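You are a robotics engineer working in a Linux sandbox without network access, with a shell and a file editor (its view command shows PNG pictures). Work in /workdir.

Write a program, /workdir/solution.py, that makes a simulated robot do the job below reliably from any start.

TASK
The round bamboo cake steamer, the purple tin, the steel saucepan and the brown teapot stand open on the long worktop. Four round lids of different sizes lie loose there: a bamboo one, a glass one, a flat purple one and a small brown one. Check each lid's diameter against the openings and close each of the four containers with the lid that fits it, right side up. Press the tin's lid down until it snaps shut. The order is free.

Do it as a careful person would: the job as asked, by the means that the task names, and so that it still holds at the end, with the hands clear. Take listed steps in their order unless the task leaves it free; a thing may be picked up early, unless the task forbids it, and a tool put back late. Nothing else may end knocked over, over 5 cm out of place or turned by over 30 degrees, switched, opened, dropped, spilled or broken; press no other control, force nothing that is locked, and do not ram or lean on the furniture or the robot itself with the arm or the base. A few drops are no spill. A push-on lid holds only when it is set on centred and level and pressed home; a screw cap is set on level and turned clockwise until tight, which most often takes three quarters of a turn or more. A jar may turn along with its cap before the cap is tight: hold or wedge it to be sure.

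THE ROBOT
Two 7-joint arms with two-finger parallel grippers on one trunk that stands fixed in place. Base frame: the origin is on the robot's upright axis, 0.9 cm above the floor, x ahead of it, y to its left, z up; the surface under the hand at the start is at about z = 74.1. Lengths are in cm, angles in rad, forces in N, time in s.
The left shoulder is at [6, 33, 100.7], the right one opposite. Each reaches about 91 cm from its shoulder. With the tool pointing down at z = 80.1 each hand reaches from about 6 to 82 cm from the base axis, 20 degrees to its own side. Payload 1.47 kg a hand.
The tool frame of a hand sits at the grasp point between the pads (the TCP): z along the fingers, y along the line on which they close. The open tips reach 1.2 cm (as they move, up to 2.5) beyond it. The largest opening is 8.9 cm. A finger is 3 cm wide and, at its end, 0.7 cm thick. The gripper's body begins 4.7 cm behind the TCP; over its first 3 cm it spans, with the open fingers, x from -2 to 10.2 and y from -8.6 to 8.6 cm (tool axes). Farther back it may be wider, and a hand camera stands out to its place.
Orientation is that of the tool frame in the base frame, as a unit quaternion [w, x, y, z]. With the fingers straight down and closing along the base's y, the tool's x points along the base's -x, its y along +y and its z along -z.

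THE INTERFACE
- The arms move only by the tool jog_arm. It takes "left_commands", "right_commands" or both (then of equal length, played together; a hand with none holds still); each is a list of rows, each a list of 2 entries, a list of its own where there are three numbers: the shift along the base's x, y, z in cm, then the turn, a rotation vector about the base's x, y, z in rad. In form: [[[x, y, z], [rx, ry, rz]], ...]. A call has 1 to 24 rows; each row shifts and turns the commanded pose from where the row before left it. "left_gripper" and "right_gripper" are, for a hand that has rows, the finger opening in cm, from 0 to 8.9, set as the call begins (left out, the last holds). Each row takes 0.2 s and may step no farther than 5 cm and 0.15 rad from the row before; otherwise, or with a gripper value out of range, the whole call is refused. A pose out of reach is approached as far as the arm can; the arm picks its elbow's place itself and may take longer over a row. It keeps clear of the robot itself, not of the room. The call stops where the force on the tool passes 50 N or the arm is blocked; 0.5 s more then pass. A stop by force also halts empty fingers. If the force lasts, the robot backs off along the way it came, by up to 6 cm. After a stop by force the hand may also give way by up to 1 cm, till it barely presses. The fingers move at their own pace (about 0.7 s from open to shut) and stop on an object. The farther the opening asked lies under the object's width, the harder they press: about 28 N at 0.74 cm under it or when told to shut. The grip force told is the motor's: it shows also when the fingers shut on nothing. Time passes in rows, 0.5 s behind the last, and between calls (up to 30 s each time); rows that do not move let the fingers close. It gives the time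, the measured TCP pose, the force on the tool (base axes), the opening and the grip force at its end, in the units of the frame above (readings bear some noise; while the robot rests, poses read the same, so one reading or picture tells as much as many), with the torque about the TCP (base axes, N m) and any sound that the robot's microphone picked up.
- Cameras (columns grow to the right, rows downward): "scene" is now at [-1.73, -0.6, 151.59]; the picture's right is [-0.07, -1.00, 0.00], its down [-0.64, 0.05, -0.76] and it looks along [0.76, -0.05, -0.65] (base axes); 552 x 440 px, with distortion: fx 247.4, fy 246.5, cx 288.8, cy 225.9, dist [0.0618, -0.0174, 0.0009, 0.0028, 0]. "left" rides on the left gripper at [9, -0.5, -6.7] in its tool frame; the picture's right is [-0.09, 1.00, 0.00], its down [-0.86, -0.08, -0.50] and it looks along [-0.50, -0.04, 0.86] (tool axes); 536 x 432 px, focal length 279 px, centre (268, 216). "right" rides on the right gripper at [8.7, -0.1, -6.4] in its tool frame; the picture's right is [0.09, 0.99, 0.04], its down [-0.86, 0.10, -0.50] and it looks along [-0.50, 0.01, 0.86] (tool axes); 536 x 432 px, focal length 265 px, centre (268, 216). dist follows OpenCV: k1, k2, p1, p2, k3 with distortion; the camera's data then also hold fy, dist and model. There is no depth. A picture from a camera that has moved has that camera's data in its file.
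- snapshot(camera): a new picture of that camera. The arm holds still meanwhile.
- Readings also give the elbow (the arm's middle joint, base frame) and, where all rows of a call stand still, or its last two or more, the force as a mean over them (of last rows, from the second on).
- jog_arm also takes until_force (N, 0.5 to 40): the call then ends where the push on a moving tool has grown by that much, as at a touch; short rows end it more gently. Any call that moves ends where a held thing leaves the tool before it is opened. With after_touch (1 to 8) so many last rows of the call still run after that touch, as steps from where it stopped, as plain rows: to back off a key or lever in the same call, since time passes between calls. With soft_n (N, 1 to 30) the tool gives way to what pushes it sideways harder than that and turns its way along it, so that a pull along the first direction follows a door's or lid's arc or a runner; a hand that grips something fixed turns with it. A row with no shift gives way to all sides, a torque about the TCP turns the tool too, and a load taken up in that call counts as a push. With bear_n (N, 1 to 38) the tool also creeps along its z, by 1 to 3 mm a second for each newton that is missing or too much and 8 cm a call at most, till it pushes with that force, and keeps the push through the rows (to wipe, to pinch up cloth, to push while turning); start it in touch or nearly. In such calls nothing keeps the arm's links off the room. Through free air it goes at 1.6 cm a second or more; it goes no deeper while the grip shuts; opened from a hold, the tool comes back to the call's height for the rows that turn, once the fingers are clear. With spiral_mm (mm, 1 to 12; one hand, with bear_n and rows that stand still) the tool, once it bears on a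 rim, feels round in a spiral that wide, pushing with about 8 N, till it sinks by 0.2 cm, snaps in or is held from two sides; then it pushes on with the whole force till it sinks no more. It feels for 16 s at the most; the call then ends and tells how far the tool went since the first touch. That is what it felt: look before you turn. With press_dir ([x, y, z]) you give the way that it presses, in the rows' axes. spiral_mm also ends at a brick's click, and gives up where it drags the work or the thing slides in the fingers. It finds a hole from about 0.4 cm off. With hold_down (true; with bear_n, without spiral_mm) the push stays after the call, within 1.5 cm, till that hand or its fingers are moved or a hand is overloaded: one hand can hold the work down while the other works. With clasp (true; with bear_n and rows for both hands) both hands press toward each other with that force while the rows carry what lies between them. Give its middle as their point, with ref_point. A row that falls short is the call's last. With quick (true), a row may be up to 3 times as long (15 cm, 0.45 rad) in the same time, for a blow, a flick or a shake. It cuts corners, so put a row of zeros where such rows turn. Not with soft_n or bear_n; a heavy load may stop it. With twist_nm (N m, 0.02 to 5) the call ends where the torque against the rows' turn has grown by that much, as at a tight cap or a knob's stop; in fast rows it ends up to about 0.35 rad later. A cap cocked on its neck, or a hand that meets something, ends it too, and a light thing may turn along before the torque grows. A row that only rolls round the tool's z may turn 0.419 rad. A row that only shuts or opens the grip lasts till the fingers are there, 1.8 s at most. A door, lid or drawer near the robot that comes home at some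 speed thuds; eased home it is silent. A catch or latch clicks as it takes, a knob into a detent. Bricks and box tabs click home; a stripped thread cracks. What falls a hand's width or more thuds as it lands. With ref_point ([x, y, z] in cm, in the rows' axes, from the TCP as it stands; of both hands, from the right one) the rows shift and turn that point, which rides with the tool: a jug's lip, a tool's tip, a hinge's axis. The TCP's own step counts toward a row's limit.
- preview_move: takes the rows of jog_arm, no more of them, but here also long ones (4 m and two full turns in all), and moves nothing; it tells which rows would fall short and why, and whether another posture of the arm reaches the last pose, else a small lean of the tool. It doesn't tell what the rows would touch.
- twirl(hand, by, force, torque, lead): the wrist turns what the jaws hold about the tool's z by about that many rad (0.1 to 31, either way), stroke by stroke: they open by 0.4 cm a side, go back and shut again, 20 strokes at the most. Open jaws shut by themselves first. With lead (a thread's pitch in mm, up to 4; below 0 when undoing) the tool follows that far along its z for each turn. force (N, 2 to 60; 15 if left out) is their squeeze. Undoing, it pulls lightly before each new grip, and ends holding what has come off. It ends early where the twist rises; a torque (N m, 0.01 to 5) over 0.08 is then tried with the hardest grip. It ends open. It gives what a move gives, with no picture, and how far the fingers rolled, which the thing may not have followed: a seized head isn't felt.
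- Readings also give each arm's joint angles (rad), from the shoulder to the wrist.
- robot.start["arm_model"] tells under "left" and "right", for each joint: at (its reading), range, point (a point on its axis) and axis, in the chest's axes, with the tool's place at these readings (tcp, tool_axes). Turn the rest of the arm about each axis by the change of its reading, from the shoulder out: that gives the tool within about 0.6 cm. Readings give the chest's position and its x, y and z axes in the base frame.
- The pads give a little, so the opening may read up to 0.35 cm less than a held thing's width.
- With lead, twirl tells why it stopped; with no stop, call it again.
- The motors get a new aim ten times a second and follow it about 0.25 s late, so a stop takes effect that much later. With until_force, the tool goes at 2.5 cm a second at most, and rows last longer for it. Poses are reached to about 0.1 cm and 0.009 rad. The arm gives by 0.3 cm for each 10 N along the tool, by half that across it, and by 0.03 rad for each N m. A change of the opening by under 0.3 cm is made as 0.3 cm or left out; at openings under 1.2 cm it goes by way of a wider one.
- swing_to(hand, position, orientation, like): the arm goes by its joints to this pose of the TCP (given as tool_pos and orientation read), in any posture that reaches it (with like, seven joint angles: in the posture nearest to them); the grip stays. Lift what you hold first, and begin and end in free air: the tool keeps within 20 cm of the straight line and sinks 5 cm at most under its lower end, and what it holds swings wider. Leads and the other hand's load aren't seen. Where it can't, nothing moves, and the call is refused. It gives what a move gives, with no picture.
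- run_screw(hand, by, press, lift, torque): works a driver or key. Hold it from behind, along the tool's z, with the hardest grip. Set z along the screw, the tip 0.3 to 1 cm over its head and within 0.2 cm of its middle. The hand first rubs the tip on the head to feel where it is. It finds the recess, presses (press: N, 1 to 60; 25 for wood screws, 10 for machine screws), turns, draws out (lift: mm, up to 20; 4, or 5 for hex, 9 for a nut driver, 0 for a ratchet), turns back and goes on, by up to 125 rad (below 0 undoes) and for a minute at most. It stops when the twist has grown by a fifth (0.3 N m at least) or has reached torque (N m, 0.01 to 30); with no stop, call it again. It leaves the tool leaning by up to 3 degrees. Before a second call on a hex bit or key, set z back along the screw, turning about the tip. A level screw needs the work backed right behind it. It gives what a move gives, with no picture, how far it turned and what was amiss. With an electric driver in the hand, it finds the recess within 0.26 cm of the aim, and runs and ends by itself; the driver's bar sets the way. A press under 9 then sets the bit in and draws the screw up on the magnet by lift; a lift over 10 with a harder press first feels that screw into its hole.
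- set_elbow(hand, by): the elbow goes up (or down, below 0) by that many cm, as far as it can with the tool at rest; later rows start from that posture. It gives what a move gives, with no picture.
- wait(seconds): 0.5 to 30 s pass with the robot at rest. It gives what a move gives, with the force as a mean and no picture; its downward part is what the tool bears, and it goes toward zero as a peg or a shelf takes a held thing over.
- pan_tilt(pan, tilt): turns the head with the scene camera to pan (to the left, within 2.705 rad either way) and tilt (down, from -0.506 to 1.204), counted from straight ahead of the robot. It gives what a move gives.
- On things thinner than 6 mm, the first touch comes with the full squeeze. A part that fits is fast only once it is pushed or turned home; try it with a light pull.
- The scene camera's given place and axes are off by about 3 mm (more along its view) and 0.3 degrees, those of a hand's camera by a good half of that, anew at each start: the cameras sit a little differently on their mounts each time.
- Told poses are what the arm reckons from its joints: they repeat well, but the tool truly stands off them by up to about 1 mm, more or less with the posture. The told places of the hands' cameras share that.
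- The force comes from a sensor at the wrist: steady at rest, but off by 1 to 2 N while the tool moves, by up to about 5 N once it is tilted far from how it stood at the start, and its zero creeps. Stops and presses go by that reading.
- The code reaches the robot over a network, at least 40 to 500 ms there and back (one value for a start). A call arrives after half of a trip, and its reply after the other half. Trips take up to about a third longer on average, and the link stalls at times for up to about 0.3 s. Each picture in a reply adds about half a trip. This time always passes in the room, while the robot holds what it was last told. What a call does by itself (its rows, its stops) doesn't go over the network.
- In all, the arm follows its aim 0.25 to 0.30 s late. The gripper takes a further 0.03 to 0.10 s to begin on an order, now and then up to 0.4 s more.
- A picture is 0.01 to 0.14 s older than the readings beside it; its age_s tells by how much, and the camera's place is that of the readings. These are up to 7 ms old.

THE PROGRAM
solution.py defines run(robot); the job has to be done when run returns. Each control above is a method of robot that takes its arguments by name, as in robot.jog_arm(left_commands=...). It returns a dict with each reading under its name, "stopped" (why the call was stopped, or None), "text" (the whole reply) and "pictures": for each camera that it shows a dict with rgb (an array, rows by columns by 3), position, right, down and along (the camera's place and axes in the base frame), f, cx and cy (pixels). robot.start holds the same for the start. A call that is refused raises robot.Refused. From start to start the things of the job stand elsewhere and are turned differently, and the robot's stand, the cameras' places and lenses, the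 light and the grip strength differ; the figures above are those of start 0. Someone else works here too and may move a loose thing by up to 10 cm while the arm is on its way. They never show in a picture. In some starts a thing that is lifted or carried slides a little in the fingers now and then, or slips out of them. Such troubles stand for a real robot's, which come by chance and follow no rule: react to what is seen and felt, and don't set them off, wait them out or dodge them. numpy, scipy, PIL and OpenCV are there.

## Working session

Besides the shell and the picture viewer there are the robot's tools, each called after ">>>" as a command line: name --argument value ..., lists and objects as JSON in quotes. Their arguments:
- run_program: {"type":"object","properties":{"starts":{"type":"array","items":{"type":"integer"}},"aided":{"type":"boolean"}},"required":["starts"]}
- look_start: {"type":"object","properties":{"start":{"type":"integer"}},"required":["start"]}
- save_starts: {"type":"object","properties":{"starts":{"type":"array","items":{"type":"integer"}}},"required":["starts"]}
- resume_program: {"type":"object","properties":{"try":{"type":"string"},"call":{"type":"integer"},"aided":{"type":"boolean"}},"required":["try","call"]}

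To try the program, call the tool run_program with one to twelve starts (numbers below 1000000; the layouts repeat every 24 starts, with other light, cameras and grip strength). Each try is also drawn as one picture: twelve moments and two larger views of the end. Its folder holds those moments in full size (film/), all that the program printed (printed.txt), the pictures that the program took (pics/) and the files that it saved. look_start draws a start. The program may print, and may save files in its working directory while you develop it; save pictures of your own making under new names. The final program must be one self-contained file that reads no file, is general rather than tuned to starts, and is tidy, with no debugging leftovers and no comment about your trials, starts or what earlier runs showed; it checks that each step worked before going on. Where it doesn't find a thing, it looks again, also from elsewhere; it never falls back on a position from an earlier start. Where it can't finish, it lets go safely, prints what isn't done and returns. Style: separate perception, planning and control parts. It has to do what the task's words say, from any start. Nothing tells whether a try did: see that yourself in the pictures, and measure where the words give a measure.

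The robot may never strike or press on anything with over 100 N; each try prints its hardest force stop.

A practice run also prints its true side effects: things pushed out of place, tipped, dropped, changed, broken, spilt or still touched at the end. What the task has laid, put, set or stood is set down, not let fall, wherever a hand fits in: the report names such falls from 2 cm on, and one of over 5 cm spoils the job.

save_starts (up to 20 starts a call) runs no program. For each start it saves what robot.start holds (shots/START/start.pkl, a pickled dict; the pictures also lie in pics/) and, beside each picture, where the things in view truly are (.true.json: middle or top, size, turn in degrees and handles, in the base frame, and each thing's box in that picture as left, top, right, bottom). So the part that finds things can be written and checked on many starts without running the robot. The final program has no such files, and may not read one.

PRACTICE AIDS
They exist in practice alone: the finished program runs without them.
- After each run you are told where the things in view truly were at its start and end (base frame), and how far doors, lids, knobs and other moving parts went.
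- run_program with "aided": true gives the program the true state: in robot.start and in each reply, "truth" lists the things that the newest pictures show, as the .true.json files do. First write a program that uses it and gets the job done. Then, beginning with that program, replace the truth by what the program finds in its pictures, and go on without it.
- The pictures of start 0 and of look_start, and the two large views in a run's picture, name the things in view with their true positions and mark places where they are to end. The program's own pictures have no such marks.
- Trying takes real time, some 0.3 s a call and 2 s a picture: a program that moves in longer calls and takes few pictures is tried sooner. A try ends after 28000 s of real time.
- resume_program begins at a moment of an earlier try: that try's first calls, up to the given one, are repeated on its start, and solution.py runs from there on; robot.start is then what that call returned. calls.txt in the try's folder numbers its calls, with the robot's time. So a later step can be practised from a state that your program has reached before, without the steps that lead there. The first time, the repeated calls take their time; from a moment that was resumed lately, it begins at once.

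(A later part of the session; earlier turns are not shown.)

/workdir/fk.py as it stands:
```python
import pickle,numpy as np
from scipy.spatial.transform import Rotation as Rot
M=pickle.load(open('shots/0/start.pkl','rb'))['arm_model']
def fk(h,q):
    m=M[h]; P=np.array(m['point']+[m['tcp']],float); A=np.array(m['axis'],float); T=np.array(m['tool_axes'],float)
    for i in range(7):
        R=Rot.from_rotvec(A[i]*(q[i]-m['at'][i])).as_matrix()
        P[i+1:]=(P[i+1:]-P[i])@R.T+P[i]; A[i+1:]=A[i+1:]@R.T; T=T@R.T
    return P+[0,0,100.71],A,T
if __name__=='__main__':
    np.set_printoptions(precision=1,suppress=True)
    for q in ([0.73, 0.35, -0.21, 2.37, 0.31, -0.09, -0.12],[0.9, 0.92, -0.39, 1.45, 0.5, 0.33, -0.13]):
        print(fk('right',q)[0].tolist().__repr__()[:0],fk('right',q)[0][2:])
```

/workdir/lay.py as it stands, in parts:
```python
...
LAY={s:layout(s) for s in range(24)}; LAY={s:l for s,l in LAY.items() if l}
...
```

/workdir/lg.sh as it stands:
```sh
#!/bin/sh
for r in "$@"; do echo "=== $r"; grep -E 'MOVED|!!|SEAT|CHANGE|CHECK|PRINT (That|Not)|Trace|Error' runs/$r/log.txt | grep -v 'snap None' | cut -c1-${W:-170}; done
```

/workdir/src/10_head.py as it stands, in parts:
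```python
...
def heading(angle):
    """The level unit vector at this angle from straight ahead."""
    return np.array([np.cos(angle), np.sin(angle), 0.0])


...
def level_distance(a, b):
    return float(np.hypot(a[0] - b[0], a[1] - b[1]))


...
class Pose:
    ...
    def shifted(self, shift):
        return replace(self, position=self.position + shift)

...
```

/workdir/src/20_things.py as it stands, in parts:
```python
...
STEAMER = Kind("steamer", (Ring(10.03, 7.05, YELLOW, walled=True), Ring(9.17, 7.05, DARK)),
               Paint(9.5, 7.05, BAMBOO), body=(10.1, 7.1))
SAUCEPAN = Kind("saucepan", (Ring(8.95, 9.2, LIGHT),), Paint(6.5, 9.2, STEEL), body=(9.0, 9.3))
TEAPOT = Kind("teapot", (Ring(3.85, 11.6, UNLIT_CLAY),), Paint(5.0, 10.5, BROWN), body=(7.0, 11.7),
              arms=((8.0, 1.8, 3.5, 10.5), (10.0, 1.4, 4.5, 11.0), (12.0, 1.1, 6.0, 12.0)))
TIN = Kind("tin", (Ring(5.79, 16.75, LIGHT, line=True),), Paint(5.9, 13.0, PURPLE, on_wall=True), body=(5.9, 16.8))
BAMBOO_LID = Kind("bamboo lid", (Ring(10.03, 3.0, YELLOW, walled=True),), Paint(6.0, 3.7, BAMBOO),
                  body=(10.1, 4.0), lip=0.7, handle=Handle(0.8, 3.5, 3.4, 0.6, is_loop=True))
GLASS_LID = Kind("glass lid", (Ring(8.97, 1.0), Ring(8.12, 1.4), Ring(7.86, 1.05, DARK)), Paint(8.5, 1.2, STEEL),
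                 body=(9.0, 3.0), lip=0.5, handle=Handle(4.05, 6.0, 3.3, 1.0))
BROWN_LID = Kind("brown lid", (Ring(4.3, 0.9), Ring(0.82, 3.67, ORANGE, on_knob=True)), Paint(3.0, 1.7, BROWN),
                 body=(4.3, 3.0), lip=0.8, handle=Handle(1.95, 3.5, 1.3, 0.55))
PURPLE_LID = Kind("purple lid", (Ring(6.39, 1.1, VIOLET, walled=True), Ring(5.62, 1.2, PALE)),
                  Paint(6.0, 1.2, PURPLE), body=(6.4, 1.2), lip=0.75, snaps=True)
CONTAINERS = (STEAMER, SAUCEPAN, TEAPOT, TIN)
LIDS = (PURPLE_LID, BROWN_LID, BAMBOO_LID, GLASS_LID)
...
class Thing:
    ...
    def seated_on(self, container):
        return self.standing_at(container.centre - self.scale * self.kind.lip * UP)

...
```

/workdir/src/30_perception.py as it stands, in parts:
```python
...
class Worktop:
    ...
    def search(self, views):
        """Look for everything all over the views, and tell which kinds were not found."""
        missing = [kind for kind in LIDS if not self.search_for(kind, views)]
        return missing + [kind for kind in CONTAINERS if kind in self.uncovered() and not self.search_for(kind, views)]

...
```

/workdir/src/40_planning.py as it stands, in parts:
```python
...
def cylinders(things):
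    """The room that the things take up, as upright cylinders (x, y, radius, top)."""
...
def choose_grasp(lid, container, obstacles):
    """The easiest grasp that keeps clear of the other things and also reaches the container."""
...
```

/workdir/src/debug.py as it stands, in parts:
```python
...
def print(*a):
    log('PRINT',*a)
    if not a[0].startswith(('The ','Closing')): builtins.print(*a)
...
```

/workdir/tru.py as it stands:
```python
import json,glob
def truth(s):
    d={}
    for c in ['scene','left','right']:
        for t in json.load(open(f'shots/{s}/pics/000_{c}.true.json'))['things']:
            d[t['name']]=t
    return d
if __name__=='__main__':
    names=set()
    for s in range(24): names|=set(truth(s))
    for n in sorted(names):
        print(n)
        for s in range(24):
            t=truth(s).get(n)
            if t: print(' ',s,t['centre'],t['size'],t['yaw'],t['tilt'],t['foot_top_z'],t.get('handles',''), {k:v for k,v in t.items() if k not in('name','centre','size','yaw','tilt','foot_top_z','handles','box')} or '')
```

View /workdir/runs/022_start19/film.png

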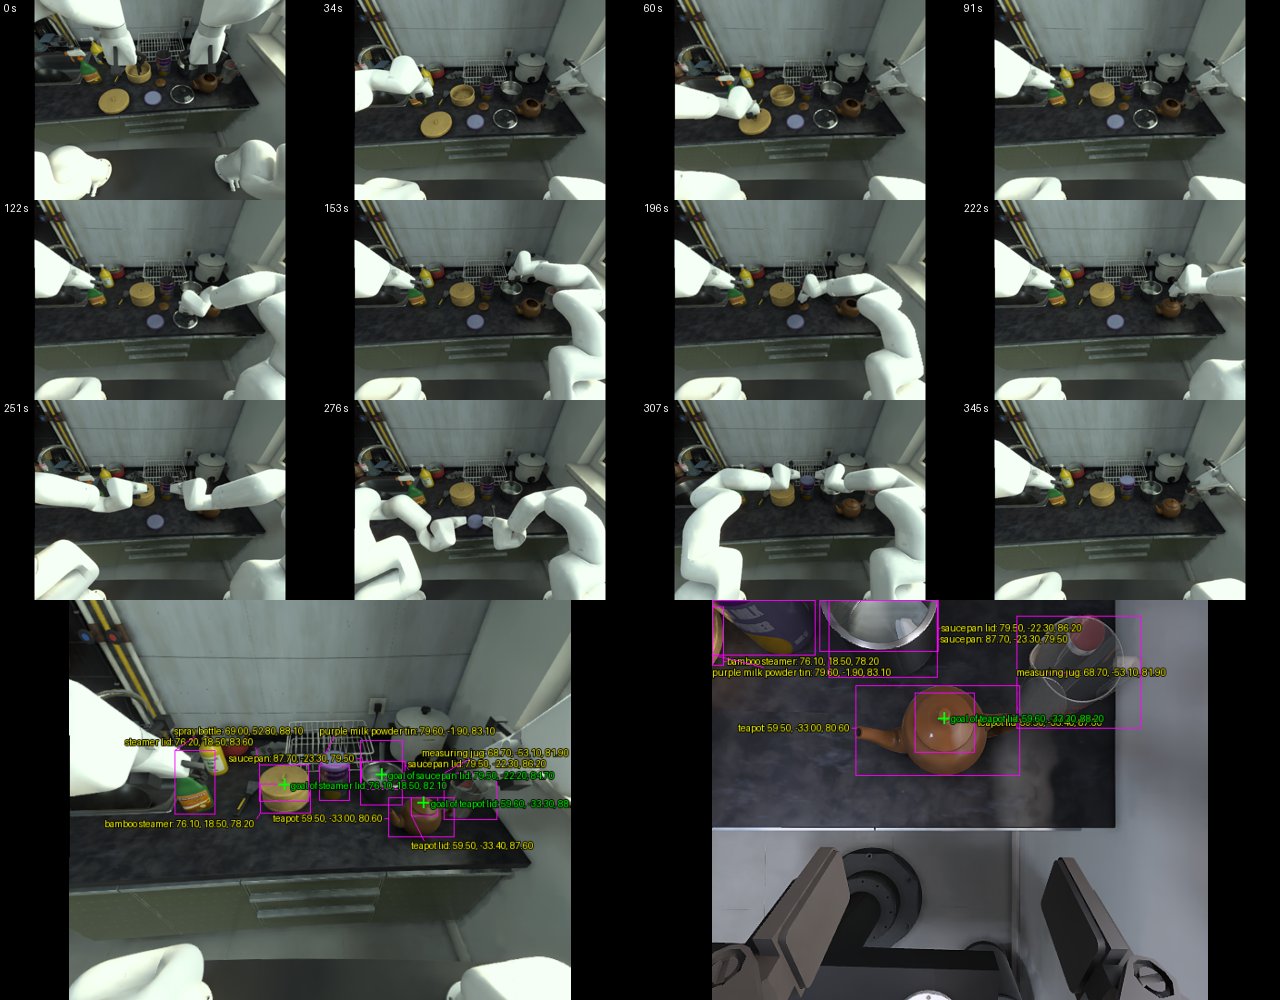

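```bash
cd /workdir && grep -h MOVED runs/*/log.txt | python -c "
import sys,re,numpy as np,collections
c=collections.defaultdict(list)
for l in sys.stdin:
    m=re.search(r'MOVED (.*?) (\[.*?\]) (\[.*?\])',l); a,b=np.array(eval(m[2])),np.array(eval(m[3]))
    if abs(a[2]-b[2])<0.15 and 3<np.linalg.norm(a-b)<12: c[m[1]].append(tuple((b-a)[:2].round(0).astype(int).tolist()))
for k,v in c.items(): print(k,v)
"
cat > t27.py <<'EOF'
from lay import *
import collections
rng=np.random.default_rng(1)
PAIR={STEAMER:BAMBOO_LID,SAUCEPAN:GLASS_LID,TEAPOT:BROWN_LID,TIN:PURPLE_LID}
tot=collections.Counter(); bad=collections.Counter()
for s,L in LAY.items():
  for mk in LIDS+CONTAINERS:
    n=0
    while n<3:
        L2=dict(L); sh=rng.uniform(5,10)*heading(rng.uniform(0,6.3)); t=L2[mk]=L[mk].shifted(sh)
        c=mk if mk in CONTAINERS else next(k for k,v in PAIR.items() if v==mk)
        for k in CONTAINERS[:CONTAINERS.index(c)]: L2[PAIR[k]]=L2[PAIR[k]].seated_on(L2[k])
        if t.centre[0]-t.kind.body[0]<33 or any(level_distance(t.centre,o.centre)<t.kind.body[0]+o.kind.body[0]+0.5 for k,o in L2.items() if k!=mk): continue
        n+=1; tot[mk.name]+=1
        for c in CONTAINERS[CONTAINERS.index(c):]:
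            l=PAIR[c]
            if mk not in(c,l) and l!=BROWN_LID: L2[l]=L2[l].seated_on(L2[c]); continue
            try: choose_grasp(L2[l],L2[c],cylinders([o for k,o in L2.items() if k!=l]))
            except StepFailed: bad[mk.name,l.name]+=1; print(s,mk.name,sh[:2],t.centre[:2],'->',l.name)
            L2[l]=L2[l].seated_on(L2[c])
print(tot,bad)
EOF
time OMP_NUM_THREADS=1 python t27.py
```

```text
57.6 near2 saucepan lid saucepan lid [(5, -5)]
59.4 near saucepan lid teapot [(-2, -5)]
178.8 low tin lid purple milk powder tin [(-7, 0)]
21.5 near2 steamer lid steamer lid [(4, -4)]
20.5 near2 steamer lid steamer lid [(4, 4)]
23.2 near steamer lid steamer lid [(2, 2)]
saucepan lid [(-3, -9), (6, -4), (0, -6)]
steamer lid [(1, 6), (6, 6), (2, -5), (2, 8), (4, -6)]
teapot lid [(-3, -5), (-1, 8)]
purple milk powder tin [(4, 4)]
teapot [(-4, -4)]
0 tin [8.45 3.52] [90.75  9.62] -> purple lid
Counter({'purple lid': 72, 'brown lid': 72, 'bamboo lid': 72, 'glass lid': 72, 'steamer': 72, 'saucepan': 72, 'teapot': 72, 'tin': 72}) Counter({('tin', 'purple lid'): 1})
real	0m41.863s
user	0m41.803s
sys	0m0.040s
```

>>> run_program --starts '[20,21,22,23,24,25,27,28,29,30]' --aided true

```text
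start 20: the program ran to its end; ended at 386 s after 279 calls; force stops 0; side effects: none; picture: runs/023_start20/film.png
truly, at the start (base frame, cm): steamer lid middle [57.5, 34.1, 77.5], turned 101.0 degrees; bamboo steamer middle [80.6, 18.9, 78.5], turned -89.0 degrees; purple milk powder tin middle [78.8, -5.6, 83.4], turned 94.0 degrees; teapot lid middle [65.5, 3.2, 77.0], turned 173.0 degrees; teapot middle [51.9, -31.5, 80.9], turned -102.0 degrees; saucepan lid middle [53.5, -12.6, 77.9], turned -94.0 degrees; saucepan middle [85.8, -25.3, 79.9], turned -13.0 degrees; tin lid middle [53.1, 9.5, 75.6], turned -94.0 degrees
truly, at the end (base frame, cm): steamer lid middle [80.6, 19.0, 83.9], turned 169.0 degrees; bamboo steamer middle [80.6, 18.9, 78.5], turned -89.0 degrees; purple milk powder tin middle [78.8, -5.6, 83.4], turned 94.0 degrees; teapot lid middle [52.0, -31.9, 87.9], turned 143.0 degrees; teapot middle [51.9, -31.5, 80.9], turned -102.0 degrees; saucepan lid middle [77.6, -23.5, 86.5], turned -65.0 degrees; saucepan middle [85.8, -25.3, 79.9], turned -13.0 degrees; measuring jug middle [60.8, -56.5, 82.2], turned -120.0 degrees
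truly, parts that move: spray bottle trigger turns from 0 (shut) to 20 (open) degrees: -0 at the start, -0 to -0 on the way, -0 at the end; dish soap pump slides from 0 (shut) to 13 (open) mm: -0 at the start, -0 to -0 on the way, -0 at the end; top drawer slides from 0 (shut) to 380 (open) mm: 0 at the start, 0 to 0 on the way, 0 at the end; right sink cupboard door turns from 0 (shut) to 88 (open) degrees: 0 at the start, 0 to 0 on the way, 0 at the end; middle drawer slides from 0 (shut) to 380 (open) mm: 0 at the start, 0 to 0 on the way, 0 at the end; rice cooker heat dial turns from 210 (shut) to 0 (open) degrees: 210 at the start, 210 to 210 on the way, 210 at the end; dial turns from 0 (shut) to 355 (open) degrees: 0 at the start, 0 to 0 on the way, 0 at the end; food cupboard door turns from 0 (shut) to 88 (open) degrees: 0 at the start, 0 to 0 on the way, 0 at the end
That did not work: the lid does not hang properly in the fingers.
All four containers are closed.

start 21: the program ran to its end; ended at 615 s after 386 calls; force stops 0; side effects: none; picture: runs/023_start21/film.png
truly, at the start (base frame, cm): steamer lid middle [54.7, 25.5, 78.0], turned 70.0 degrees; bamboo steamer middle [77.9, 5.7, 79.0], turned -94.0 degrees; purple milk powder tin middle [75.8, -13.7, 83.8], turned 172.0 degrees; teapot lid middle [63.6, -10.5, 77.4], turned -96.0 degrees; teapot middle [48.0, -43.0, 81.4], turned -179.0 degrees; saucepan lid middle [51.1, -23.2, 78.3], turned -96.0 degrees; saucepan middle [84.8, -36.3, 80.3], turned -17.0 degrees; tin lid middle [51.5, -1.1, 76.0], turned -96.0 degrees
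truly, at the end (base frame, cm): steamer lid middle [77.8, 5.8, 84.3], turned -21.0 degrees; bamboo steamer middle [77.8, 5.8, 79.0], turned -94.0 degrees; purple milk powder tin middle [75.8, -13.7, 83.8], turned 172.0 degrees; teapot lid middle [47.9, -42.9, 88.3], turned -154.0 degrees; teapot middle [48.0, -43.0, 81.4], turned -179.0 degrees; saucepan lid middle [76.7, -33.9, 86.9], turned -109.0 degrees; saucepan middle [84.8, -36.3, 80.3], turned -17.0 degrees; tin lid middle [75.8, -13.7, 91.9], turned -97.0 degrees; measuring jug middle [53.5, -68.0, 82.7], turned -58.0 degrees
truly, parts that move: spray bottle trigger turns from 0 (shut) to 20 (open) degrees: -0 at the start, -0 to -0 on the way, -0 at the end; top drawer slides from 0 (shut) to 380 (open) mm: 0 at the start, 0 to 0 on the way, 0 at the end; dish soap pump slides from 0 (shut) to 13 (open) mm: -0 at the start, -0 to -0 on the way, -0 at the end; right sink cupboard door turns from 0 (shut) to 88 (open) degrees: 0 at the start, 0 to 0 on the way, 0 at the end; middle drawer slides from 0 (shut) to 380 (open) mm: 0 at the start, 0 to 0 on the way, 0 at the end; dial turns from 0 (shut) to 355 (open) degrees: 0 at the start, 0 to 0 on the way, 0 at the end; rice cooker heat dial turns from 210 (shut) to 0 (open) degrees: 210 at the start, 210 to 210 on the way, 210 at the end; food cupboard door turns from 0 (shut) to 88 (open) degrees: 0 at the start, 0 to 0 on the way, 0 at the end
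That did not work: the bamboo lid seems to have been moved.
That did not work: stopped in row 6 (left hand): the held thing left the tool; the commanded pose is now the measured one.
That did not work: stopped in row 5 (left hand): the held thing left the tool; the commanded pose is now the measured one.
All four containers are closed.

start 22: the program ran to its end; ended at 395 s after 261 calls; force stops 0; side effects: none; picture: runs/023_start22/film.png
truly, at the start (base frame, cm): steamer lid middle [50.9, 34.2, 77.7], turned 113.0 degrees; bamboo steamer middle [75.5, 21.9, 78.7], turned -70.0 degrees; purple milk powder tin middle [79.2, 1.3, 83.5], turned -89.0 degrees; teapot lid middle [64.1, 3.0, 77.1], turned -89.0 degrees; teapot middle [55.7, -29.1, 81.1], turned -86.0 degrees; saucepan lid middle [53.4, -11.1, 78.0], turned -89.0 degrees; saucepan middle [85.9, -20.7, 80.0], turned 3.0 degrees; tin lid middle [51.0, 10.8, 75.7], turned -89.0 degrees
truly, at the end (base frame, cm): steamer lid middle [75.6, 21.8, 84.0], turned 171.0 degrees; bamboo steamer middle [75.5, 21.9, 78.7], turned -70.0 degrees; purple milk powder tin middle [79.2, 1.3, 83.5], turned -89.0 degrees; teapot lid middle [55.8, -29.4, 88.0], turned -124.0 degrees; teapot middle [55.7, -29.1, 81.1], turned -86.0 degrees; saucepan lid middle [77.5, -21.0, 86.6], turned -45.0 degrees; saucepan middle [85.9, -20.7, 80.0], turned 3.0 degrees; measuring jug middle [66.6, -53.6, 82.4], turned -35.0 degrees
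truly, parts that move: spray bottle trigger turns from 0 (shut) to 20 (open) degrees: -0 at the start, -0 to -0 on the way, -0 at the end; dish soap pump slides from 0 (shut) to 13 (open) mm: -0 at the start, -0 to -0 on the way, -0 at the end; top drawer slides from 0 (shut) to 380 (open) mm: 0 at the start, 0 to 0 on the way, 0 at the end; right sink cupboard door turns from 0 (shut) to 88 (open) degrees: 0 at the start, 0 to 0 on the way, 0 at the end; middle drawer slides from 0 (shut) to 380 (open) mm: 0 at the start, 0 to 0 on the way, 0 at the end; rice cooker heat dial turns from 210 (shut) to 0 (open) degrees: 210 at the start, 210 to 210 on the way, 210 at the end; dial turns from 0 (shut) to 355 (open) degrees: 0 at the start, 0 to 0 on the way, 0 at the end; food cupboard door turns from 0 (shut) to 88 (open) degrees: 0 at the start, 0 to 0 on the way, 0 at the end
That did not work: the bamboo lid seems to have been moved.
All four containers are closed.

start 23: the program ran to its end; ended at 393 s after 257 calls; force stops 0; side effects: none; picture: runs/023_start23/film.png
truly, at the start (base frame, cm): steamer lid middle [47.8, 42.5, 77.2], turned 176.0 degrees; bamboo steamer middle [70.5, 27.6, 78.2], turned -103.0 degrees; purple milk powder tin middle [71.9, 6.0, 83.0], turned -94.0 degrees; teapot lid middle [59.0, 7.5, 76.6], turned -87.0 degrees; teapot middle [48.1, -29.2, 80.5], turned 0.0 degrees; saucepan lid middle [48.7, -7.0, 77.5], turned -87.0 degrees; saucepan middle [80.5, -14.5, 79.5], turned 1.0 degrees; tin lid middle [45.6, 14.9, 75.2], turned -87.0 degrees
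truly, at the end (base frame, cm): steamer lid middle [70.6, 27.5, 83.5], turned 175.0 degrees; bamboo steamer middle [70.5, 27.6, 78.2], turned -103.0 degrees; purple milk powder tin middle [71.9, 6.0, 83.0], turned -94.0 degrees; teapot lid middle [48.6, -29.3, 87.5], turned -104.0 degrees; teapot middle [48.1, -29.2, 80.5], turned 0.0 degrees; saucepan lid middle [72.2, -14.7, 86.1], turned -102.0 degrees; saucepan middle [80.5, -14.5, 79.5], turned 1.0 degrees; measuring jug middle [54.9, -46.3, 81.9], turned -28.0 degrees
truly, parts that move: dish soap pump slides from 0 (shut) to 13 (open) mm: -0 at the start, -0 to -0 on the way, -0 at the end; top drawer slides from 0 (shut) to 380 (open) mm: 0 at the start, 0 to 0 on the way, 0 at the end; right sink cupboard door turns from 0 (shut) to 88 (open) degrees: 0 at the start, 0 to 0 on the way, 0 at the end; rice cooker heat dial turns from 210 (shut) to 0 (open) degrees: 210 at the start, 210 to 210 on the way, 210 at the end; dial turns from 0 (shut) to 355 (open) degrees: 0 at the start, 0 to 0 on the way, 0 at the end; middle drawer slides from 0 (shut) to 380 (open) mm: 0 at the start, 0 to 0 on the way, 0 at the end; food cupboard door turns from 0 (shut) to 88 (open) degrees: 0 at the start, 0 to 0 on the way, 0 at the end
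That did not work: the brown lid seems to have been moved.
All four containers are closed.

start 24: the program ran to its end; ended at 337 s after 240 calls; force stops 0; side effects: none; picture: runs/023_start24/film.png
truly, at the start (base frame, cm): steamer lid middle [55.1, 33.9, 76.7], turned -89.0 degrees; bamboo steamer middle [80.0, 25.3, 77.7], turned -103.0 degrees; purple milk powder tin middle [82.3, 6.1, 82.5], turned -175.0 degrees; teapot lid middle [69.0, 7.4, 76.1], turned 9.0 degrees; teapot middle [59.5, -26.5, 80.0], turned -81.0 degrees; saucepan lid middle [55.6, -9.1, 77.0], turned -89.0 degrees; saucepan middle [87.8, -17.9, 79.0], turned -12.0 degrees; tin lid middle [53.3, 12.9, 74.7], turned -89.0 degrees
truly, at the end (base frame, cm): steamer lid middle [80.0, 25.3, 83.0], turned 175.0 degrees; bamboo steamer middle [80.0, 25.3, 77.7], turned -103.0 degrees; purple milk powder tin middle [82.3, 6.1, 82.5], turned -175.0 degrees; teapot lid middle [59.7, -26.9, 87.0], turned -25.0 degrees; teapot middle [59.5, -26.5, 80.0], turned -81.0 degrees; saucepan lid middle [79.6, -16.3, 85.6], turned -42.0 degrees; saucepan middle [87.8, -17.9, 79.0], turned -12.0 degrees; measuring jug middle [63.3, -51.6, 81.4], turned -39.0 degrees
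truly, parts that move: dish soap pump slides from 0 (shut) to 13 (open) mm: -0 at the start, -0 to -0 on the way, -0 at the end; top drawer slides from 0 (shut) to 380 (open) mm: 0 at the start, 0 to 0 on the way, 0 at the end; middle drawer slides from 0 (shut) to 380 (open) mm: 0 at the start, 0 to 0 on the way, 0 at the end; right sink cupboard door turns from 0 (shut) to 88 (open) degrees: 0 at the start, 0 to 0 on the way, 0 at the end; rice cooker heat dial turns from 210 (shut) to 0 (open) degrees: 210 at the start, 210 to 210 on the way, 210 at the end; dial turns from 0 (shut) to 355 (open) degrees: 0 at the start, 0 to 0 on the way, 0 at the end; food cupboard door turns from 0 (shut) to 88 (open) degrees: 0 at the start, 0 to 0 on the way, 0 at the end
All four containers are closed.

start 25: the program ran to its end; ended at 405 s after 237 calls; force stops 0; side effects: none; picture: runs/023_start25/film.png
truly, at the start (base frame, cm): steamer lid middle [51.7, 23.7, 77.0], turned -12.0 degrees; bamboo steamer middle [72.7, 14.0, 78.0], turned -76.0 degrees; purple milk powder tin middle [74.3, -9.7, 82.8], turned -75.0 degrees; teapot lid middle [58.6, -4.8, 76.4], turned -95.0 degrees; teapot middle [43.6, -37.7, 80.3], turned -27.0 degrees; saucepan lid middle [46.4, -17.8, 77.3], turned -95.0 degrees; saucepan middle [78.0, -30.9, 79.3], turned -3.0 degrees; tin lid middle [46.4, 4.3, 75.0], turned -95.0 degrees
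truly, at the end (base frame, cm): steamer lid middle [72.7, 13.9, 83.3], turned -16.0 degrees; bamboo steamer middle [72.7, 14.0, 78.0], turned -76.0 degrees; purple milk powder tin middle [74.3, -9.7, 82.8], turned -75.0 degrees; teapot lid middle [44.1, -37.9, 87.3], turned -131.0 degrees; teapot middle [43.6, -37.7, 80.3], turned -27.0 degrees; saucepan lid middle [69.6, -30.5, 86.0], turned -114.0 degrees; saucepan middle [78.0, -30.9, 79.3], turned -3.0 degrees; spray bottle trigger middle [77.8, 46.7, 96.9], turned to -0.0 degrees (shut 0.0, open 20.0); measuring jug middle [56.8, -62.4, 81.6], turned -120.0 degrees; tin lid middle [74.3, -9.7, 90.9], turned -96.0 degrees
truly, parts that move: spray bottle trigger turns from 0 (shut) to 20 (open) degrees: -0 at the start, -0 to -0 on the way, -0 at the end; dish soap pump slides from 0 (shut) to 13 (open) mm: -0 at the start, -0 to -0 on the way, -0 at the end; top drawer slides from 0 (shut) to 380 (open) mm: 0 at the start, 0 to 0 on the way, 0 at the end; middle drawer slides from 0 (shut) to 380 (open) mm: 0 at the start, 0 to 0 on the way, 0 at the end; right sink cupboard door turns from 0 (shut) to 88 (open) degrees: 0 at the start, 0 to 0 on the way, 0 at the end; rice cooker heat dial turns from 210 (shut) to 0 (open) degrees: 210 at the start, 210 to 210 on the way, 210 at the end; dial turns from 0 (shut) to 355 (open) degrees: 0 at the start, 0 to 0 on the way, 0 at the end; food cupboard door turns from 0 (shut) to 88 (open) degrees: 0 at the start, 0 to 0 on the way, 0 at the end
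All four containers are closed.

start 27: the program ran to its end; ended at 366 s after 266 calls; force stops 0; side effects: none; picture: runs/023_start27/film.png
truly, at the start (base frame, cm): steamer lid middle [40.6, 48.4, 77.0], turned 5.0 degrees; bamboo steamer middle [67.9, 31.1, 78.0], turned -74.0 degrees; purple milk powder tin middle [75.7, 8.7, 82.9], turned 94.0 degrees; teapot lid middle [59.5, 12.8, 76.5], turned 176.0 degrees; teapot middle [51.0, -22.6, 80.4], turned -72.0 degrees; saucepan lid middle [49.0, -5.0, 77.4], turned -84.0 degrees; saucepan middle [85.0, -9.3, 79.3], turned -1.0 degrees; tin lid middle [44.6, 16.6, 75.1], turned -84.0 degrees
truly, at the end (base frame, cm): steamer lid middle [67.8, 31.0, 83.4], turned -2.0 degrees; bamboo steamer middle [67.9, 31.1, 78.0], turned -74.0 degrees; purple milk powder tin middle [75.6, 8.7, 82.9], turned 94.0 degrees; teapot lid middle [51.3, -22.9, 87.4], turned 148.0 degrees; teapot middle [51.0, -22.6, 80.4], turned -72.0 degrees; saucepan lid middle [76.6, -9.2, 86.0], turned -101.0 degrees; saucepan middle [85.0, -9.3, 79.3], turned -1.0 degrees; measuring jug middle [64.4, -39.3, 81.7], turned -92.0 degrees; blunt wok scraper middle [64.0, 49.6, 75.4], turned 21.0 degrees; spray bottle middle [59.0, 64.7, 88.0], turned -88.0 degrees
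truly, parts that move: spray bottle trigger turns from 0 (shut) to 20 (open) degrees: -0 at the start, -0 to -0 on the way, -0 at the end; dish soap pump slides from 0 (shut) to 13 (open) mm: -0 at the start, -0 to -0 on the way, -0 at the end; top drawer slides from 0 (shut) to 380 (open) mm: 0 at the start, 0 to 0 on the way, 0 at the end; right sink cupboard door turns from 0 (shut) to 88 (open) degrees: 0 at the start, 0 to 0 on the way, 0 at the end; rice cooker heat dial turns from 210 (shut) to 0 (open) degrees: 210 at the start, 210 to 210 on the way, 210 at the end; dial turns from 0 (shut) to 355 (open) degrees: 0 at the start, 0 to 0 on the way, 0 at the end; middle drawer slides from 0 (shut) to 380 (open) mm: 0 at the start, 0 to 0 on the way, 0 at the end; food cupboard door turns from 0 (shut) to 88 (open) degrees: 0 at the start, 0 to 0 on the way, 0 at the end
That did not work: stopped in row 3 (right hand): the held thing left the tool; the commanded pose is now the measured one.
All four containers are closed.

start 28: the program ran to its end; ended at 314 s after 241 calls; force stops 0; side effects: none; picture: runs/023_start28/film.png
truly, at the start (base frame, cm): steamer lid middle [51.4, 32.4, 78.5], turned 10.0 degrees; bamboo steamer middle [74.9, 16.3, 79.5], turned -97.0 degrees; purple milk powder tin middle [76.7, -5.1, 84.4], turned -93.0 degrees; teapot lid middle [64.6, -1.2, 78.0], turned 77.0 degrees; teapot middle [49.0, -35.9, 81.9], turned -77.0 degrees; saucepan lid middle [50.1, -15.8, 78.9], turned -93.0 degrees; saucepan middle [83.3, -24.9, 80.9], turned -16.0 degrees; tin lid middle [49.2, 6.3, 76.6], turned -93.0 degrees; measuring jug middle [59.7, -55.2, 83.2], turned -59.0 degrees
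truly, at the end (base frame, cm): steamer lid middle [74.8, 16.0, 84.9], turned -13.0 degrees; bamboo steamer middle [74.9, 16.3, 79.5], turned -97.0 degrees; purple milk powder tin middle [76.7, -5.1, 84.4], turned -93.0 degrees; teapot lid middle [49.2, -36.2, 88.9], turned 30.0 degrees; teapot middle [49.0, -35.9, 81.9], turned -77.0 degrees; saucepan lid middle [75.3, -22.6, 87.5], turned -106.0 degrees; saucepan middle [83.3, -24.9, 80.9], turned -16.0 degrees; measuring jug middle [59.7, -55.2, 83.2], turned -59.0 degrees
truly, parts that move: top drawer slides from 0 (shut) to 380 (open) mm: 0 at the start, 0 to 0 on the way, 0 at the end; dish soap pump slides from 0 (shut) to 13 (open) mm: -0 at the start, -0 to -0 on the way, -0 at the end; spray bottle trigger turns from 0 (shut) to 20 (open) degrees: -0 at the start, -0 to -0 on the way, -0 at the end; right sink cupboard door turns from 0 (shut) to 88 (open) degrees: 0 at the start, 0 to 0 on the way, 0 at the end; rice cooker heat dial turns from 210 (shut) to 0 (open) degrees: 210 at the start, 210 to 210 on the way, 210 at the end; middle drawer slides from 0 (shut) to 380 (open) mm: 0 at the start, 0 to 0 on the way, 0 at the end; food cupboard door turns from 0 (shut) to 88 (open) degrees: 0 at the start, 0 to 0 on the way, 0 at the end; dial turns from 0 (shut) to 355 (open) degrees: 0 at the start, 0 to 0 on the way, 0 at the end
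All four containers are closed.

start 29: the program ran to its end; ended at 336 s after 262 calls; force stops 0; side effects: none; picture: runs/023_start29/film.png
truly, at the start (base frame, cm): steamer lid middle [50.4, 27.6, 77.9], turned -91.0 degrees; bamboo steamer middle [74.5, 16.3, 78.9], turned -88.0 degrees; purple milk powder tin middle [74.6, -6.6, 83.7], turned 152.0 degrees; teapot lid middle [60.7, -1.7, 77.3], turned -91.0 degrees; teapot middle [49.5, -36.0, 81.2], turned -103.0 degrees; saucepan lid middle [49.4, -15.4, 78.2], turned -91.0 degrees; saucepan middle [82.5, -25.2, 80.2], turned -2.0 degrees; tin lid middle [47.9, 6.6, 75.9], turned -91.0 degrees
truly, at the end (base frame, cm): steamer lid middle [74.6, 16.3, 84.2], turned -14.0 degrees; bamboo steamer middle [74.5, 16.3, 78.9], turned -88.0 degrees; purple milk powder tin middle [74.6, -6.6, 83.7], turned 152.0 degrees; teapot lid middle [49.6, -36.3, 88.2], turned -126.0 degrees; teapot middle [49.5, -36.0, 81.2], turned -103.0 degrees; saucepan lid middle [74.1, -25.0, 86.8], turned -92.0 degrees; saucepan middle [82.5, -25.2, 80.2], turned -2.0 degrees; measuring jug middle [58.1, -59.5, 82.6], turned -132.0 degrees
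truly, parts that move: dish soap pump slides from 0 (shut) to 13 (open) mm: -0 at the start, -0 to -0 on the way, -0 at the end; top drawer slides from 0 (shut) to 380 (open) mm: 0 at the start, 0 to 0 on the way, 0 at the end; middle drawer slides from 0 (shut) to 380 (open) mm: 0 at the start, 0 to 0 on the way, 0 at the end; right sink cupboard door turns from 0 (shut) to 88 (open) degrees: 0 at the start, 0 to 0 on the way, 0 at the end; spray bottle trigger turns from 0 (shut) to 20 (open) degrees: -0 at the start, -0 to -0 on the way, -0 at the end; rice cooker heat dial turns from 210 (shut) to 0 (open) degrees: 210 at the start, 210 to 210 on the way, 210 at the end; dial turns from 0 (shut) to 355 (open) degrees: 0 at the start, 0 to 0 on the way, 0 at the end; food cupboard door turns from 0 (shut) to 88 (open) degrees: 0 at the start, 0 to 0 on the way, 0 at the end
That did not work: the bamboo lid seems to have been moved.
All four containers are closed.

start 30: the program ran to its end; ended at 365 s after 239 calls; force stops 0; side effects: none; picture: runs/023_start30/film.png
truly, at the start (base frame, cm): steamer lid middle [46.3, 41.6, 78.3], turned 100.0 degrees; bamboo steamer middle [72.7, 23.0, 79.3], turned -77.0 degrees; purple milk powder tin middle [74.4, -1.2, 84.1], turned 5.0 degrees; teapot lid middle [61.1, 3.9, 77.7], turned -87.0 degrees; teapot middle [54.7, -29.8, 81.6], turned -101.0 degrees; saucepan lid middle [50.8, -10.6, 78.6], turned -87.0 degrees; saucepan middle [82.2, -18.5, 80.6], turned -5.0 degrees; tin lid middle [47.8, 11.3, 76.3], turned -87.0 degrees
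truly, at the end (base frame, cm): steamer lid middle [72.7, 23.0, 84.6], turned -9.0 degrees; bamboo steamer middle [72.7, 23.0, 79.3], turned -77.0 degrees; purple milk powder tin middle [74.4, -1.2, 84.1], turned 5.0 degrees; teapot lid middle [55.0, -30.1, 88.6], turned -123.0 degrees; teapot middle [54.7, -29.8, 81.6], turned -101.0 degrees; saucepan lid middle [73.9, -17.9, 87.3], turned -101.0 degrees; saucepan middle [82.2, -18.5, 80.6], turned -5.0 degrees; measuring jug middle [62.6, -54.0, 83.0], turned -131.0 degrees; blunt wok scraper middle [71.4, 41.6, 76.7], turned -6.0 degrees
truly, parts that move: dish soap pump slides from 0 (shut) to 13 (open) mm: -0 at the start, -0 to -0 on the way, -0 at the end; top drawer slides from 0 (shut) to 380 (open) mm: 0 at the start, 0 to 0 on the way, 0 at the end; right sink cupboard door turns from 0 (shut) to 88 (open) degrees: 0 at the start, 0 to 0 on the way, 0 at the end; rice cooker heat dial turns from 210 (shut) to 0 (open) degrees: 210 at the start, 210 to 210 on the way, 210 at the end; dial turns from 0 (shut) to 355 (open) degrees: 0 at the start, 0 to 0 on the way, 0 at the end; middle drawer slides from 0 (shut) to 380 (open) mm: 0 at the start, 0 to 0 on the way, 0 at the end; food cupboard door turns from 0 (shut) to 88 (open) degrees: 0 at the start, 0 to 0 on the way, 0 at the end
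All four containers are closed.
```

```bash
cd /workdir && W=150 ./lg.sh 023_start{20,21,27,28} | grep -v -E '(SEAT|CHECK) (glass|purple) lid True'; grep -B7 'does not hang' runs/023_start20/log.txt | sed -E 's/ q \[[^]]*\] e \[[^]]*\]//; s/ +/ /g' | cut -c1-170;  grep -B7 -A1 '!! .*left the' runs/023_start21/log.txt | sed -E 's/ q \[[^]]*\] e \[[^]]*\]//; s/ +/ /g' | cut -c1-170
```

```text
=== 023_start20
  73.8 SEAT bamboo lid True believed [ 0.    0.05 -0.05] true [0.   0.1  9.87]
  81.2 CHECK bamboo lid True lean 0.1 dz -0.08 true [0.   0.1  6.33] 0
 121.8 PRINT That did not work: the lid does not hang properly in the fingers.
 132.4 !! jog_arm None stopped in row 14 (right hand): the held thing left the tool; the commanded pose is now the measured one [] set_down
 139.6 MOVED saucepan lid [54.7, -8.7, 80.3] [54.7, -8.7, 77.9] tilt 0 yaw -95.0 -46.0 survey<do
 261.7 SEAT brown lid True believed [-0.02 -0.01 -0.13] true [ 0.18 -0.01 14.85]
 268.5 CHECK brown lid True lean 1.1 dz -0.15 true [ 0.18 -0.01 10.92] 0
=== 023_start21
  47.0 MOVED steamer lid [54.7, 25.5, 78.0] [61.7, 22.9, 78.0] tilt 0 yaw 70.0 72.0 view_past_lid<expect_unmoved
  47.0   CHANGE bamboo lid #14 0.89 off 7.6
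  47.0 PRINT That did not work: the bamboo lid seems to have been moved.
  96.4 !! jog_arm None stopped in row 6 (left hand): the held thing left the tool; the commanded pose is now the measured one [] pick_up
  96.4 PRINT That did not work: stopped in row 6 (left hand): the held thing left the tool; the commanded pose is now the measured one.
 170.0 SEAT bamboo lid True believed [-0.01 -0.1   0.47] true [ 0.1   0.   10.27]
 181.1 SEAT bamboo lid True believed [0.01 0.1  0.46] true [0.   0.2  9.67]
 193.7 SEAT bamboo lid True believed [-0.02 -0.07  0.42] true [ 0.1   0.   10.13]
 195.4 !! jog_arm None stopped in row 5 (left hand): the held thing left the tool; the commanded pose is now the measured one [] set_into_seat
 195.4 PRINT That did not work: stopped in row 5 (left hand): the held thing left the tool; the commanded pose is now the measured one.
 203.1 MOVED steamer lid [78.1, 5.7, 88.1] [77.5, 5.7, 84.8] tilt 3 yaw -20.0 -20.0 survey<do
 342.0 SEAT brown lid True believed [0.02 0.06 0.11] true [ 0.2   0.11 14.58]
 349.9 CHECK brown lid True lean 1.1 dz 0.10 true [ 0.3   0.11 10.88] 0
 537.0 MOVED steamer lid [77.5, 5.8, 88.6] [61.7, 22.5, 78.0] tilt 0 yaw -20.0 -10.0 survey<do
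 601.9 SEAT bamboo lid True believed [ 0.06 -0.02 -0.02] true [-0.1   0.   10.17]
 609.8 CHECK bamboo lid True lean 0.2 dz -0.03 true [0.   0.   6.33] 0
=== 023_start27
  73.6 SEAT bamboo lid True believed [ 0.02 -0.03  0.14] true [-0.1 -0.1 10. ]
  80.2 CHECK bamboo lid True lean 0.2 dz 0.11 true [-0.1  -0.1   6.33] 0
 118.4 !! jog_arm None stopped in row 3 (right hand): the held thing left the tool; the commanded pose is now the measured one [] pick_up
 118.4 PRINT That did not work: stopped in row 3 (right hand): the held thing left the tool; the commanded pose is now the measured one.
 127.0 MOVED saucepan lid [49.1, -5.0, 77.4] [52.9, -1.3, 77.4] tilt 0 yaw -84.0 -85.0 survey<do
 246.2 SEAT brown lid True believed [ 0.06  0.03 -0.08] true [ 0.18 -0.02 14.85]
 252.5 CHECK brown lid True lean 0.8 dz -0.00 true [ 0.18  0.08 10.95] 0
=== 023_start28
  72.8 SEAT bamboo lid True believed [ 0.02 -0.04  0.  ] true [-0.2  -0.1  10.17]
  79.4 CHECK bamboo lid True lean 0.4 dz -0.00 true [-0.1  -0.3   6.33] 0
 164.8   CHANGE saucepan #58 0.25 off 0.2
 197.7 SEAT brown lid True believed [ 0.09 -0.04  0.04] true [ 0.11  0.09 14.62]
 204.1 CHECK brown lid True lean 1.5 dz 0.02 true [ 0.11  0.09 10.92] 0
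 113.4 . jog_a r [ 53.54 -12.61 81.11] ytr [-21.9 14.9 -0.1] F [-0.4 0.2 -0.3] w 5.99 take<pick_up
 115.2 . jog_a r [ 53.53 -12.59 81.13] ytr [-21.8 14.8 0.1] F [-1.4 -0.1 -0.4] w 4.07 take<pick_up
 116.8 . jog_a r [ 53.45 -12.62 81.85] ytr [-21.9 14.9 -0.1] F [-0.4 0.2 -2.8] w 4.07 pick_up
 118.8 . jog_a r [54.8 -8.79 82.89] ytr [-21.8 14.8 0.1] F [-0.8 0.2 -3.1] w 4.11 pick_up
 120.5 . jog_a r [54.79 -8.74 85.06] ytr [-22. 15. 0.1] F [-0.5 0.3 -2.8] w 4.11 pick_up
 121.8 find glass lid r #39 check_hold<pick_up NONE [54.94 -8.85 79.08] [54.7 -8.7 77.4] 0.0s
 121.8 find glass lid r #39 check_hold<pick_up NONE [54.94 -8.85 79.08] [54.7 -8.7 77.4] 0.0s
 121.8 PRINT That did not work: the lid does not hang properly in the fingers.
 81.0 find bamboo lid l #27 look_at<approach d [-0.02 -0.02 0.03] err [-0.21 -0.12 0.11] s 1.003 sup 1.00 cov 0.77 lean 0.0 tt 0 0.0s
 81.0 find bamboo lid lll #27 look_at<approach d [ 0.01 0.01 -0.01] err [-0.2 -0.11 0.09] s 1.003 sup 1.00 cov 0.78 lean 0.0 tt 0 0.0s
 86.0 . jog_a l [61.5 22.7 83.3] ytr [71.7 24.7 0.3] F [-0.9 -0.1 0.1] w 3.47 take<pick_up
 89.6 . jog_a l [61.54 22.7 82.2 ] ytr [72.2 24.7 0.3] F [-0.7 0. 0.1] w 3.47 TOUCH take<pick_up
 90.6 . jog_a l [61.55 22.69 82.3 ] ytr [72.2 24.7 0.3] F [-0.9 -0.2 -0.1] w 3.47 take<pick_up
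 92.7 . jog_a l [61.53 22.7 82.31] ytr [72.2 24.7 0.3] F [-0.7 -0.1 0.2] w 0.82 take<pick_up
 94.6 . jog_a l [61.5 22.74 83.09] ytr [72.2 24.7 0.3] F [-0.8 -0.5 -1.1] w 0.82 pick_up
 96.4 !! jog_arm None stopped in row 6 (left hand): the held thing left the tool; the commanded pose is now the measured one [] pick_up
 96.4 . jog_a l [61.54 22.66 85.61] ytr [72.1 24.7 0.2] F [-1.3 -0.1 0.1] w 0.0 TOUCH pick_up
--
 183.4 . jog_a l [77.74 5.73 92.87] ytr [-20.5 24.7 -0.1] F [ 0.2 -0.3 -0.6] w 0.82 set_into_seat
 185.1 find bamboo lid l #51 check_hold<set_into_seat d [ 0.13 -0.01 -0.01] err [-0.12 0.23 0.09] s 1.004 sup 1.00 cov 0.71 lean 2.6 tt 3 0.0s
 186.8 . jog_a l [77.86 5.89 92.85] ytr [-20.5 22.9 -2. ] F [ 0.5 -0.4 -0.9] w 0.82 check_hold<set_into_seat
 188.6 . jog_a l [77.6 5.95 90.66] ytr [-20.5 23. -2. ] F [ 0.7 -0.7 -0.2] w 0.82 set_into_seat
 190.1 . jog_a l [77.5 5.83 90.51] ytr [-20.5 23. -2. ] F [ 0.5 -0.5 -0.6] w 0.82 set_into_seat
 193.7 . jog_a l [77.49 5.84 89.55] ytr [-20.5 23. -2. ] F [ 0.3 -0.4 1.1] w 0.82 TOUCH set_into_seat
 193.7 SEAT bamboo lid True believed [-0.02 -0.07 0.42] true [ 0.1 0. 10.13]
 195.4 !! jog_arm None stopped in row 5 (left hand): the held thing left the tool; the commanded pose is now the measured one [] set_into_seat
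 195.4 . jog_a l [77.68 5.88 91.58] ytr [-20.5 22.9 -2. ] F [ 0.6 -0.1 0.5] w 0.0 TOUCH set_into_seat
```

```bash
cd /workdir && awk '$1>104 && $1<183' runs/023_start21/log.txt | sed -E 's/ q \[[^]]*\] e \[[^]]*\]//; s/ +/ /g' | cut -c1-170 | grep -v -E 'look_at<approach|survey'; grep -h 'SEAT bamboo' runs/02*/log.txt | cut -c24-100 | sed -E 's/ +/ /g' | paste - - 
```

```text
 105.2 PRINT Closing the steamer.
 105.2 GRASP bamboo lid [61.56 23.08 75.57] ('left',) 68 25 room 7.8 out [0. 0. 0.]
 110.2 . jog_a l [ 77.88 5.97 100.46] ytr [-20.4 25.2 -0. ] F [ 0.1 -0.1 0.8] w 3.47 travel<travel
 110.2 find steamer l #33 look_at<measure_rim d [-0.06 0.09 0.1 ] err [-0.02 0.31 0.13] s 1.000 sup 0.89 cov 0.77 lean 0.0 tt 0 0.0s
 110.2 find steamer l #33 look_at<measure_rim d [ 0. -0. 0.] err [-0.02 0.31 0.13] s 1.000 sup 0.89 cov 0.77 lean 0.0 tt 0 0.0s
 115.4 . jog_a l [77.81 6.1 91.98] ytr [-20.9 25.3 -0. ] F [ 0.5 -0.1 0.5] w 3.47 measure_rim<put_on
 115.4 find steamer l #35 look_at<measure_rim d [-0.01 0.02 -0.01] err [-0.03 0.33 0.12] s 1.000 sup 0.81 cov 0.77 lean 0.0 tt 0 0.0s
 115.4 find steamer ll #35 look_at<measure_rim d [ 0. -0.01 -0.01] err [-0.03 0.32 0.11] s 1.000 sup 0.86 cov 0.78 lean 0.0 tt 0 0.0s
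 118.0 . jog_a l [ 77.78 6.06 100.39] ytr [-20.9 25.3 -0. ] F [ 0.2 -0.3 0.3] w 3.47 travel<travel
 121.5 . jog_a l [ 61.53 23.02 100.5 ] ytr [68. 24.5 -0.1] F [-1. -0.2 -0.1] w 3.47 travel<travel
 128.1 . jog_a l [61.49 22.63 88.76] ytr [73. 25.1 0.3] F [-1. -0.2 0. ] w 3.47 approach<pick_up
 131.4 . jog_a l [61.48 22.7 84.83] ytr [73.1 25.2 -0.1] F [-0.9 -0.5 -0.2] w 3.47 approach<pick_up
 136.5 . jog_a l [61.48 22.66 83.26] ytr [73.1 25.2 -0.1] F [-1.1 0. 0.1] w 3.47 take<pick_up
 140.1 . jog_a l [61.47 22.65 82.18] ytr [73. 24.6 0. ] F [-1.1 -0.4 0.6] w 3.47 TOUCH take<pick_up
 141.1 . jog_a l [61.47 22.68 82.29] ytr [73. 24.6 0. ] F [-1. -0.4 -0.1] w 3.47 take<pick_up
 143.2 . jog_a l [61.47 22.68 82.29] ytr [73. 24.6 0. ] F [-1.1 -0.3 -0.2] w 0.82 take<pick_up
 145.1 . jog_a l [61.45 22.71 83.08] ytr [73. 24.6 0. ] F [-0.8 -0.4 -1.4] w 0.82 pick_up
 147.4 . jog_a l [61.44 22.67 86.03] ytr [73. 24.6 0. ] F [-1.2 -0.3 -1.7] w 0.82 pick_up
 148.7 find bamboo lid l #43 check_hold<pick_up d [-0.14 0.06 0.04] err [-0.18 -0.13 0.1 ] s 1.004 sup 1.00 cov 0.68 lean 0.4 tt 0 0.0s
 148.7 find bamboo lid l #43 check_hold<pick_up d [-0.17 0.05 0.04] err [-0.21 -0.14 0.11] s 1.004 sup 1.00 cov 0.68 lean 0.0 tt 0 0.0s
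 150.4 . jog_a l [61.68 22.66 86.15] ytr [73. 24.6 0. ] F [-0.9 0. -1.3] w 0.82 
 151.6 . jog_a l [62.26 21.93 86.01] ytr [69.4 24.5 0. ] F [-1.3 -0.2 -1.2] w 0.82 
 153.2 . jog_a l [62.28 21.85 92.58] ytr [69.5 24.4 0.2] F [-0.8 -0.4 -1. ] w 0.82 
 154.5 find bamboo lid l #44 check_hold<put_on d [ 0.08 0.04 -0. ] err [-0.2 -0.11 0.07] s 1.004 sup 0.98 cov 0.67 lean 0.9 tt 0 0.0s
 154.5 find bamboo lid l #44 check_hold<put_on d [ 0.01 -0.01 0.01] err [-0.26 -0.16 0.08] s 1.004 sup 0.98 cov 0.67 lean 0.0 tt 0 0.0s
 159.7 . jog_a l [77.84 5.94 92.5 ] ytr [-20.2 24.8 -0.1] F [ 0.4 -0.8 -0.9] w 0.82 
 161.0 . jog_a l [77.76 5.83 92.51] ytr [-20. 24.7 0. ] F [ 0.6 -0.4 -1. ] w 0.82 put_on
 162.7 find bamboo lid l #47 check_hold<set_into_seat d [ 0.05 0.01 -0.01] err [-0.1 0.27 0.07] s 1.005 sup 1.00 cov 0.68 lean 0.2 tt 0 0.0s
 162.7 find bamboo lid l #47 check_hold<set_into_seat d [ 0.04 0.02 -0. ] err [-0.1 0.28 0.07] s 1.005 sup 1.00 cov 0.68 lean 0.0 tt 0 0.0s
 165.1 . jog_a l [77.78 5.94 90.08] ytr [-20.5 24.7 0. ] F [-0.1 -1. -1. ] w 0.82 set_into_seat
 166.3 . jog_a l [77.68 5.79 89.95] ytr [-20.5 24.7 -0.1] F [ 0.2 -0.4 -0.5] w 0.82 set_into_seat
 170.0 . jog_a l [77.72 5.77 89.11] ytr [-20.5 24.8 -0.1] F [ 0.6 -0.3 0.8] w 0.82 TOUCH set_into_seat
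 170.0 SEAT bamboo lid True believed [-0.01 -0.1 0.47] true [ 0.1 0. 10.27]
 172.2 . jog_a l [77.72 5.97 92.44] ytr [-20.5 24.8 -0.1] F [ 0.2 -0.2 -0.9] w 0.82 set_into_seat
 174.0 find bamboo lid l #49 check_hold<set_into_seat d [-0.01 0.03 -0.49] err [-0.06 0.24 0.07] s 1.004 sup 1.00 cov 0.69 lean 0.3 tt 0 0.0s
 174.0 find bamboo lid l #49 check_hold<set_into_seat d [-0.03 0.05 -0.48] err [-0.08 0.27 0.08] s 1.004 sup 1.00 cov 0.69 lean 0.0 tt 0 0.0s
 176.1 . jog_a l [78.07 5.72 90.61] ytr [-20.5 24.8 -0.1] F [ 0.7 -0.7 -0.4] w 0.82 set_into_seat
 177.6 . jog_a l [78.11 5.85 90.41] ytr [-20.5 24.8 -0.1] F [ 0.6 -0.6 -0.4] w 0.82 set_into_seat
 181.1 . jog_a l [78.07 5.92 89.57] ytr [-20.5 24.8 0. ] F [ 0.5 -0.2 0.3] w 0.82 TOUCH set_into_seat
 181.1 SEAT bamboo lid True believed [0.01 0.1 0.46] true [0. 0.2 9.67]
True believed [0.02 0.04 0.02] true [0. 0. 9.93]	True believed [ 0.05 -0.03 0.07] true [ 0. 0. 10.13]
True believed [ 0.02 -0.07 0.05] true [ 0. 0.1 10.03]	True believed [ 0.01 -0.05 0.06] true [0. 0. 9.93]
True believed [0.08 0.01 0.01] true [ 0. 0. 10.1]	True believed [0.04 0.02 0.04] true [ 0. 0.1 10.1]
True believed [ 0.03 -0.06 0.05] true [ 0.1 0.1 10.13]	True believed [ 0.12 -0.05 0.1 ] true [ 0.1 0. 10.23]
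True believed [ 0.03 -0.03 0.06] true [ 0. -0.1 9.93]	True believed [-0.05 -0.08 0.07] true [-0.1 0.1 10. ]
True believed [ 0.08 -0.05 0.04] true [ 0.1 0. 10.13]	True believed [-0.01 -0.03 0.02] true [ 0. 0. 10.13]
True believed [ 0.03 -0.03 -0.04] true [ 0. 0. 10.27]	True believed [ 0.04 -0.03 -0.03] true [0.2 0.1 9.87]
True believed [ 0. 0.05 -0.05] true [0. 0.1 9.87]	True believed [-0.01 -0.1 0.47] true [ 0.1 0. 10.27]
True believed [0.01 0.1 0.46] true [0. 0.2 9.67]	True believed [-0.02 -0.07 0.42] true [ 0.1 0. 10.13]
True believed [ 0.06 -0.02 -0.02] true [-0.1 0. 10.17]	True believed [ 0.03 -0.01 0.1 ] true [ 0.1 0. 10. ]
True believed [-0.02 -0.02 -0.01] true [ 0.1 -0.1 10.13]	True believed [-0.02 -0.05 0.06] true [ 0.1 0. 10. ]
True believed [-0. -0.06 0. ] true [ 0. 0. 10.1]	True believed [ 0.02 -0.03 0.14] true [-0.1 -0.1 10. ]
True believed [ 0.02 -0.04 0. ] true [-0.2 -0.1 10.17]	True believed [0.1 0.03 0.05] true [-0.1 0. 10.03]
True believed [-0.02 -0.06 -0.07] true [ 0.1 0. 10.2]	
```

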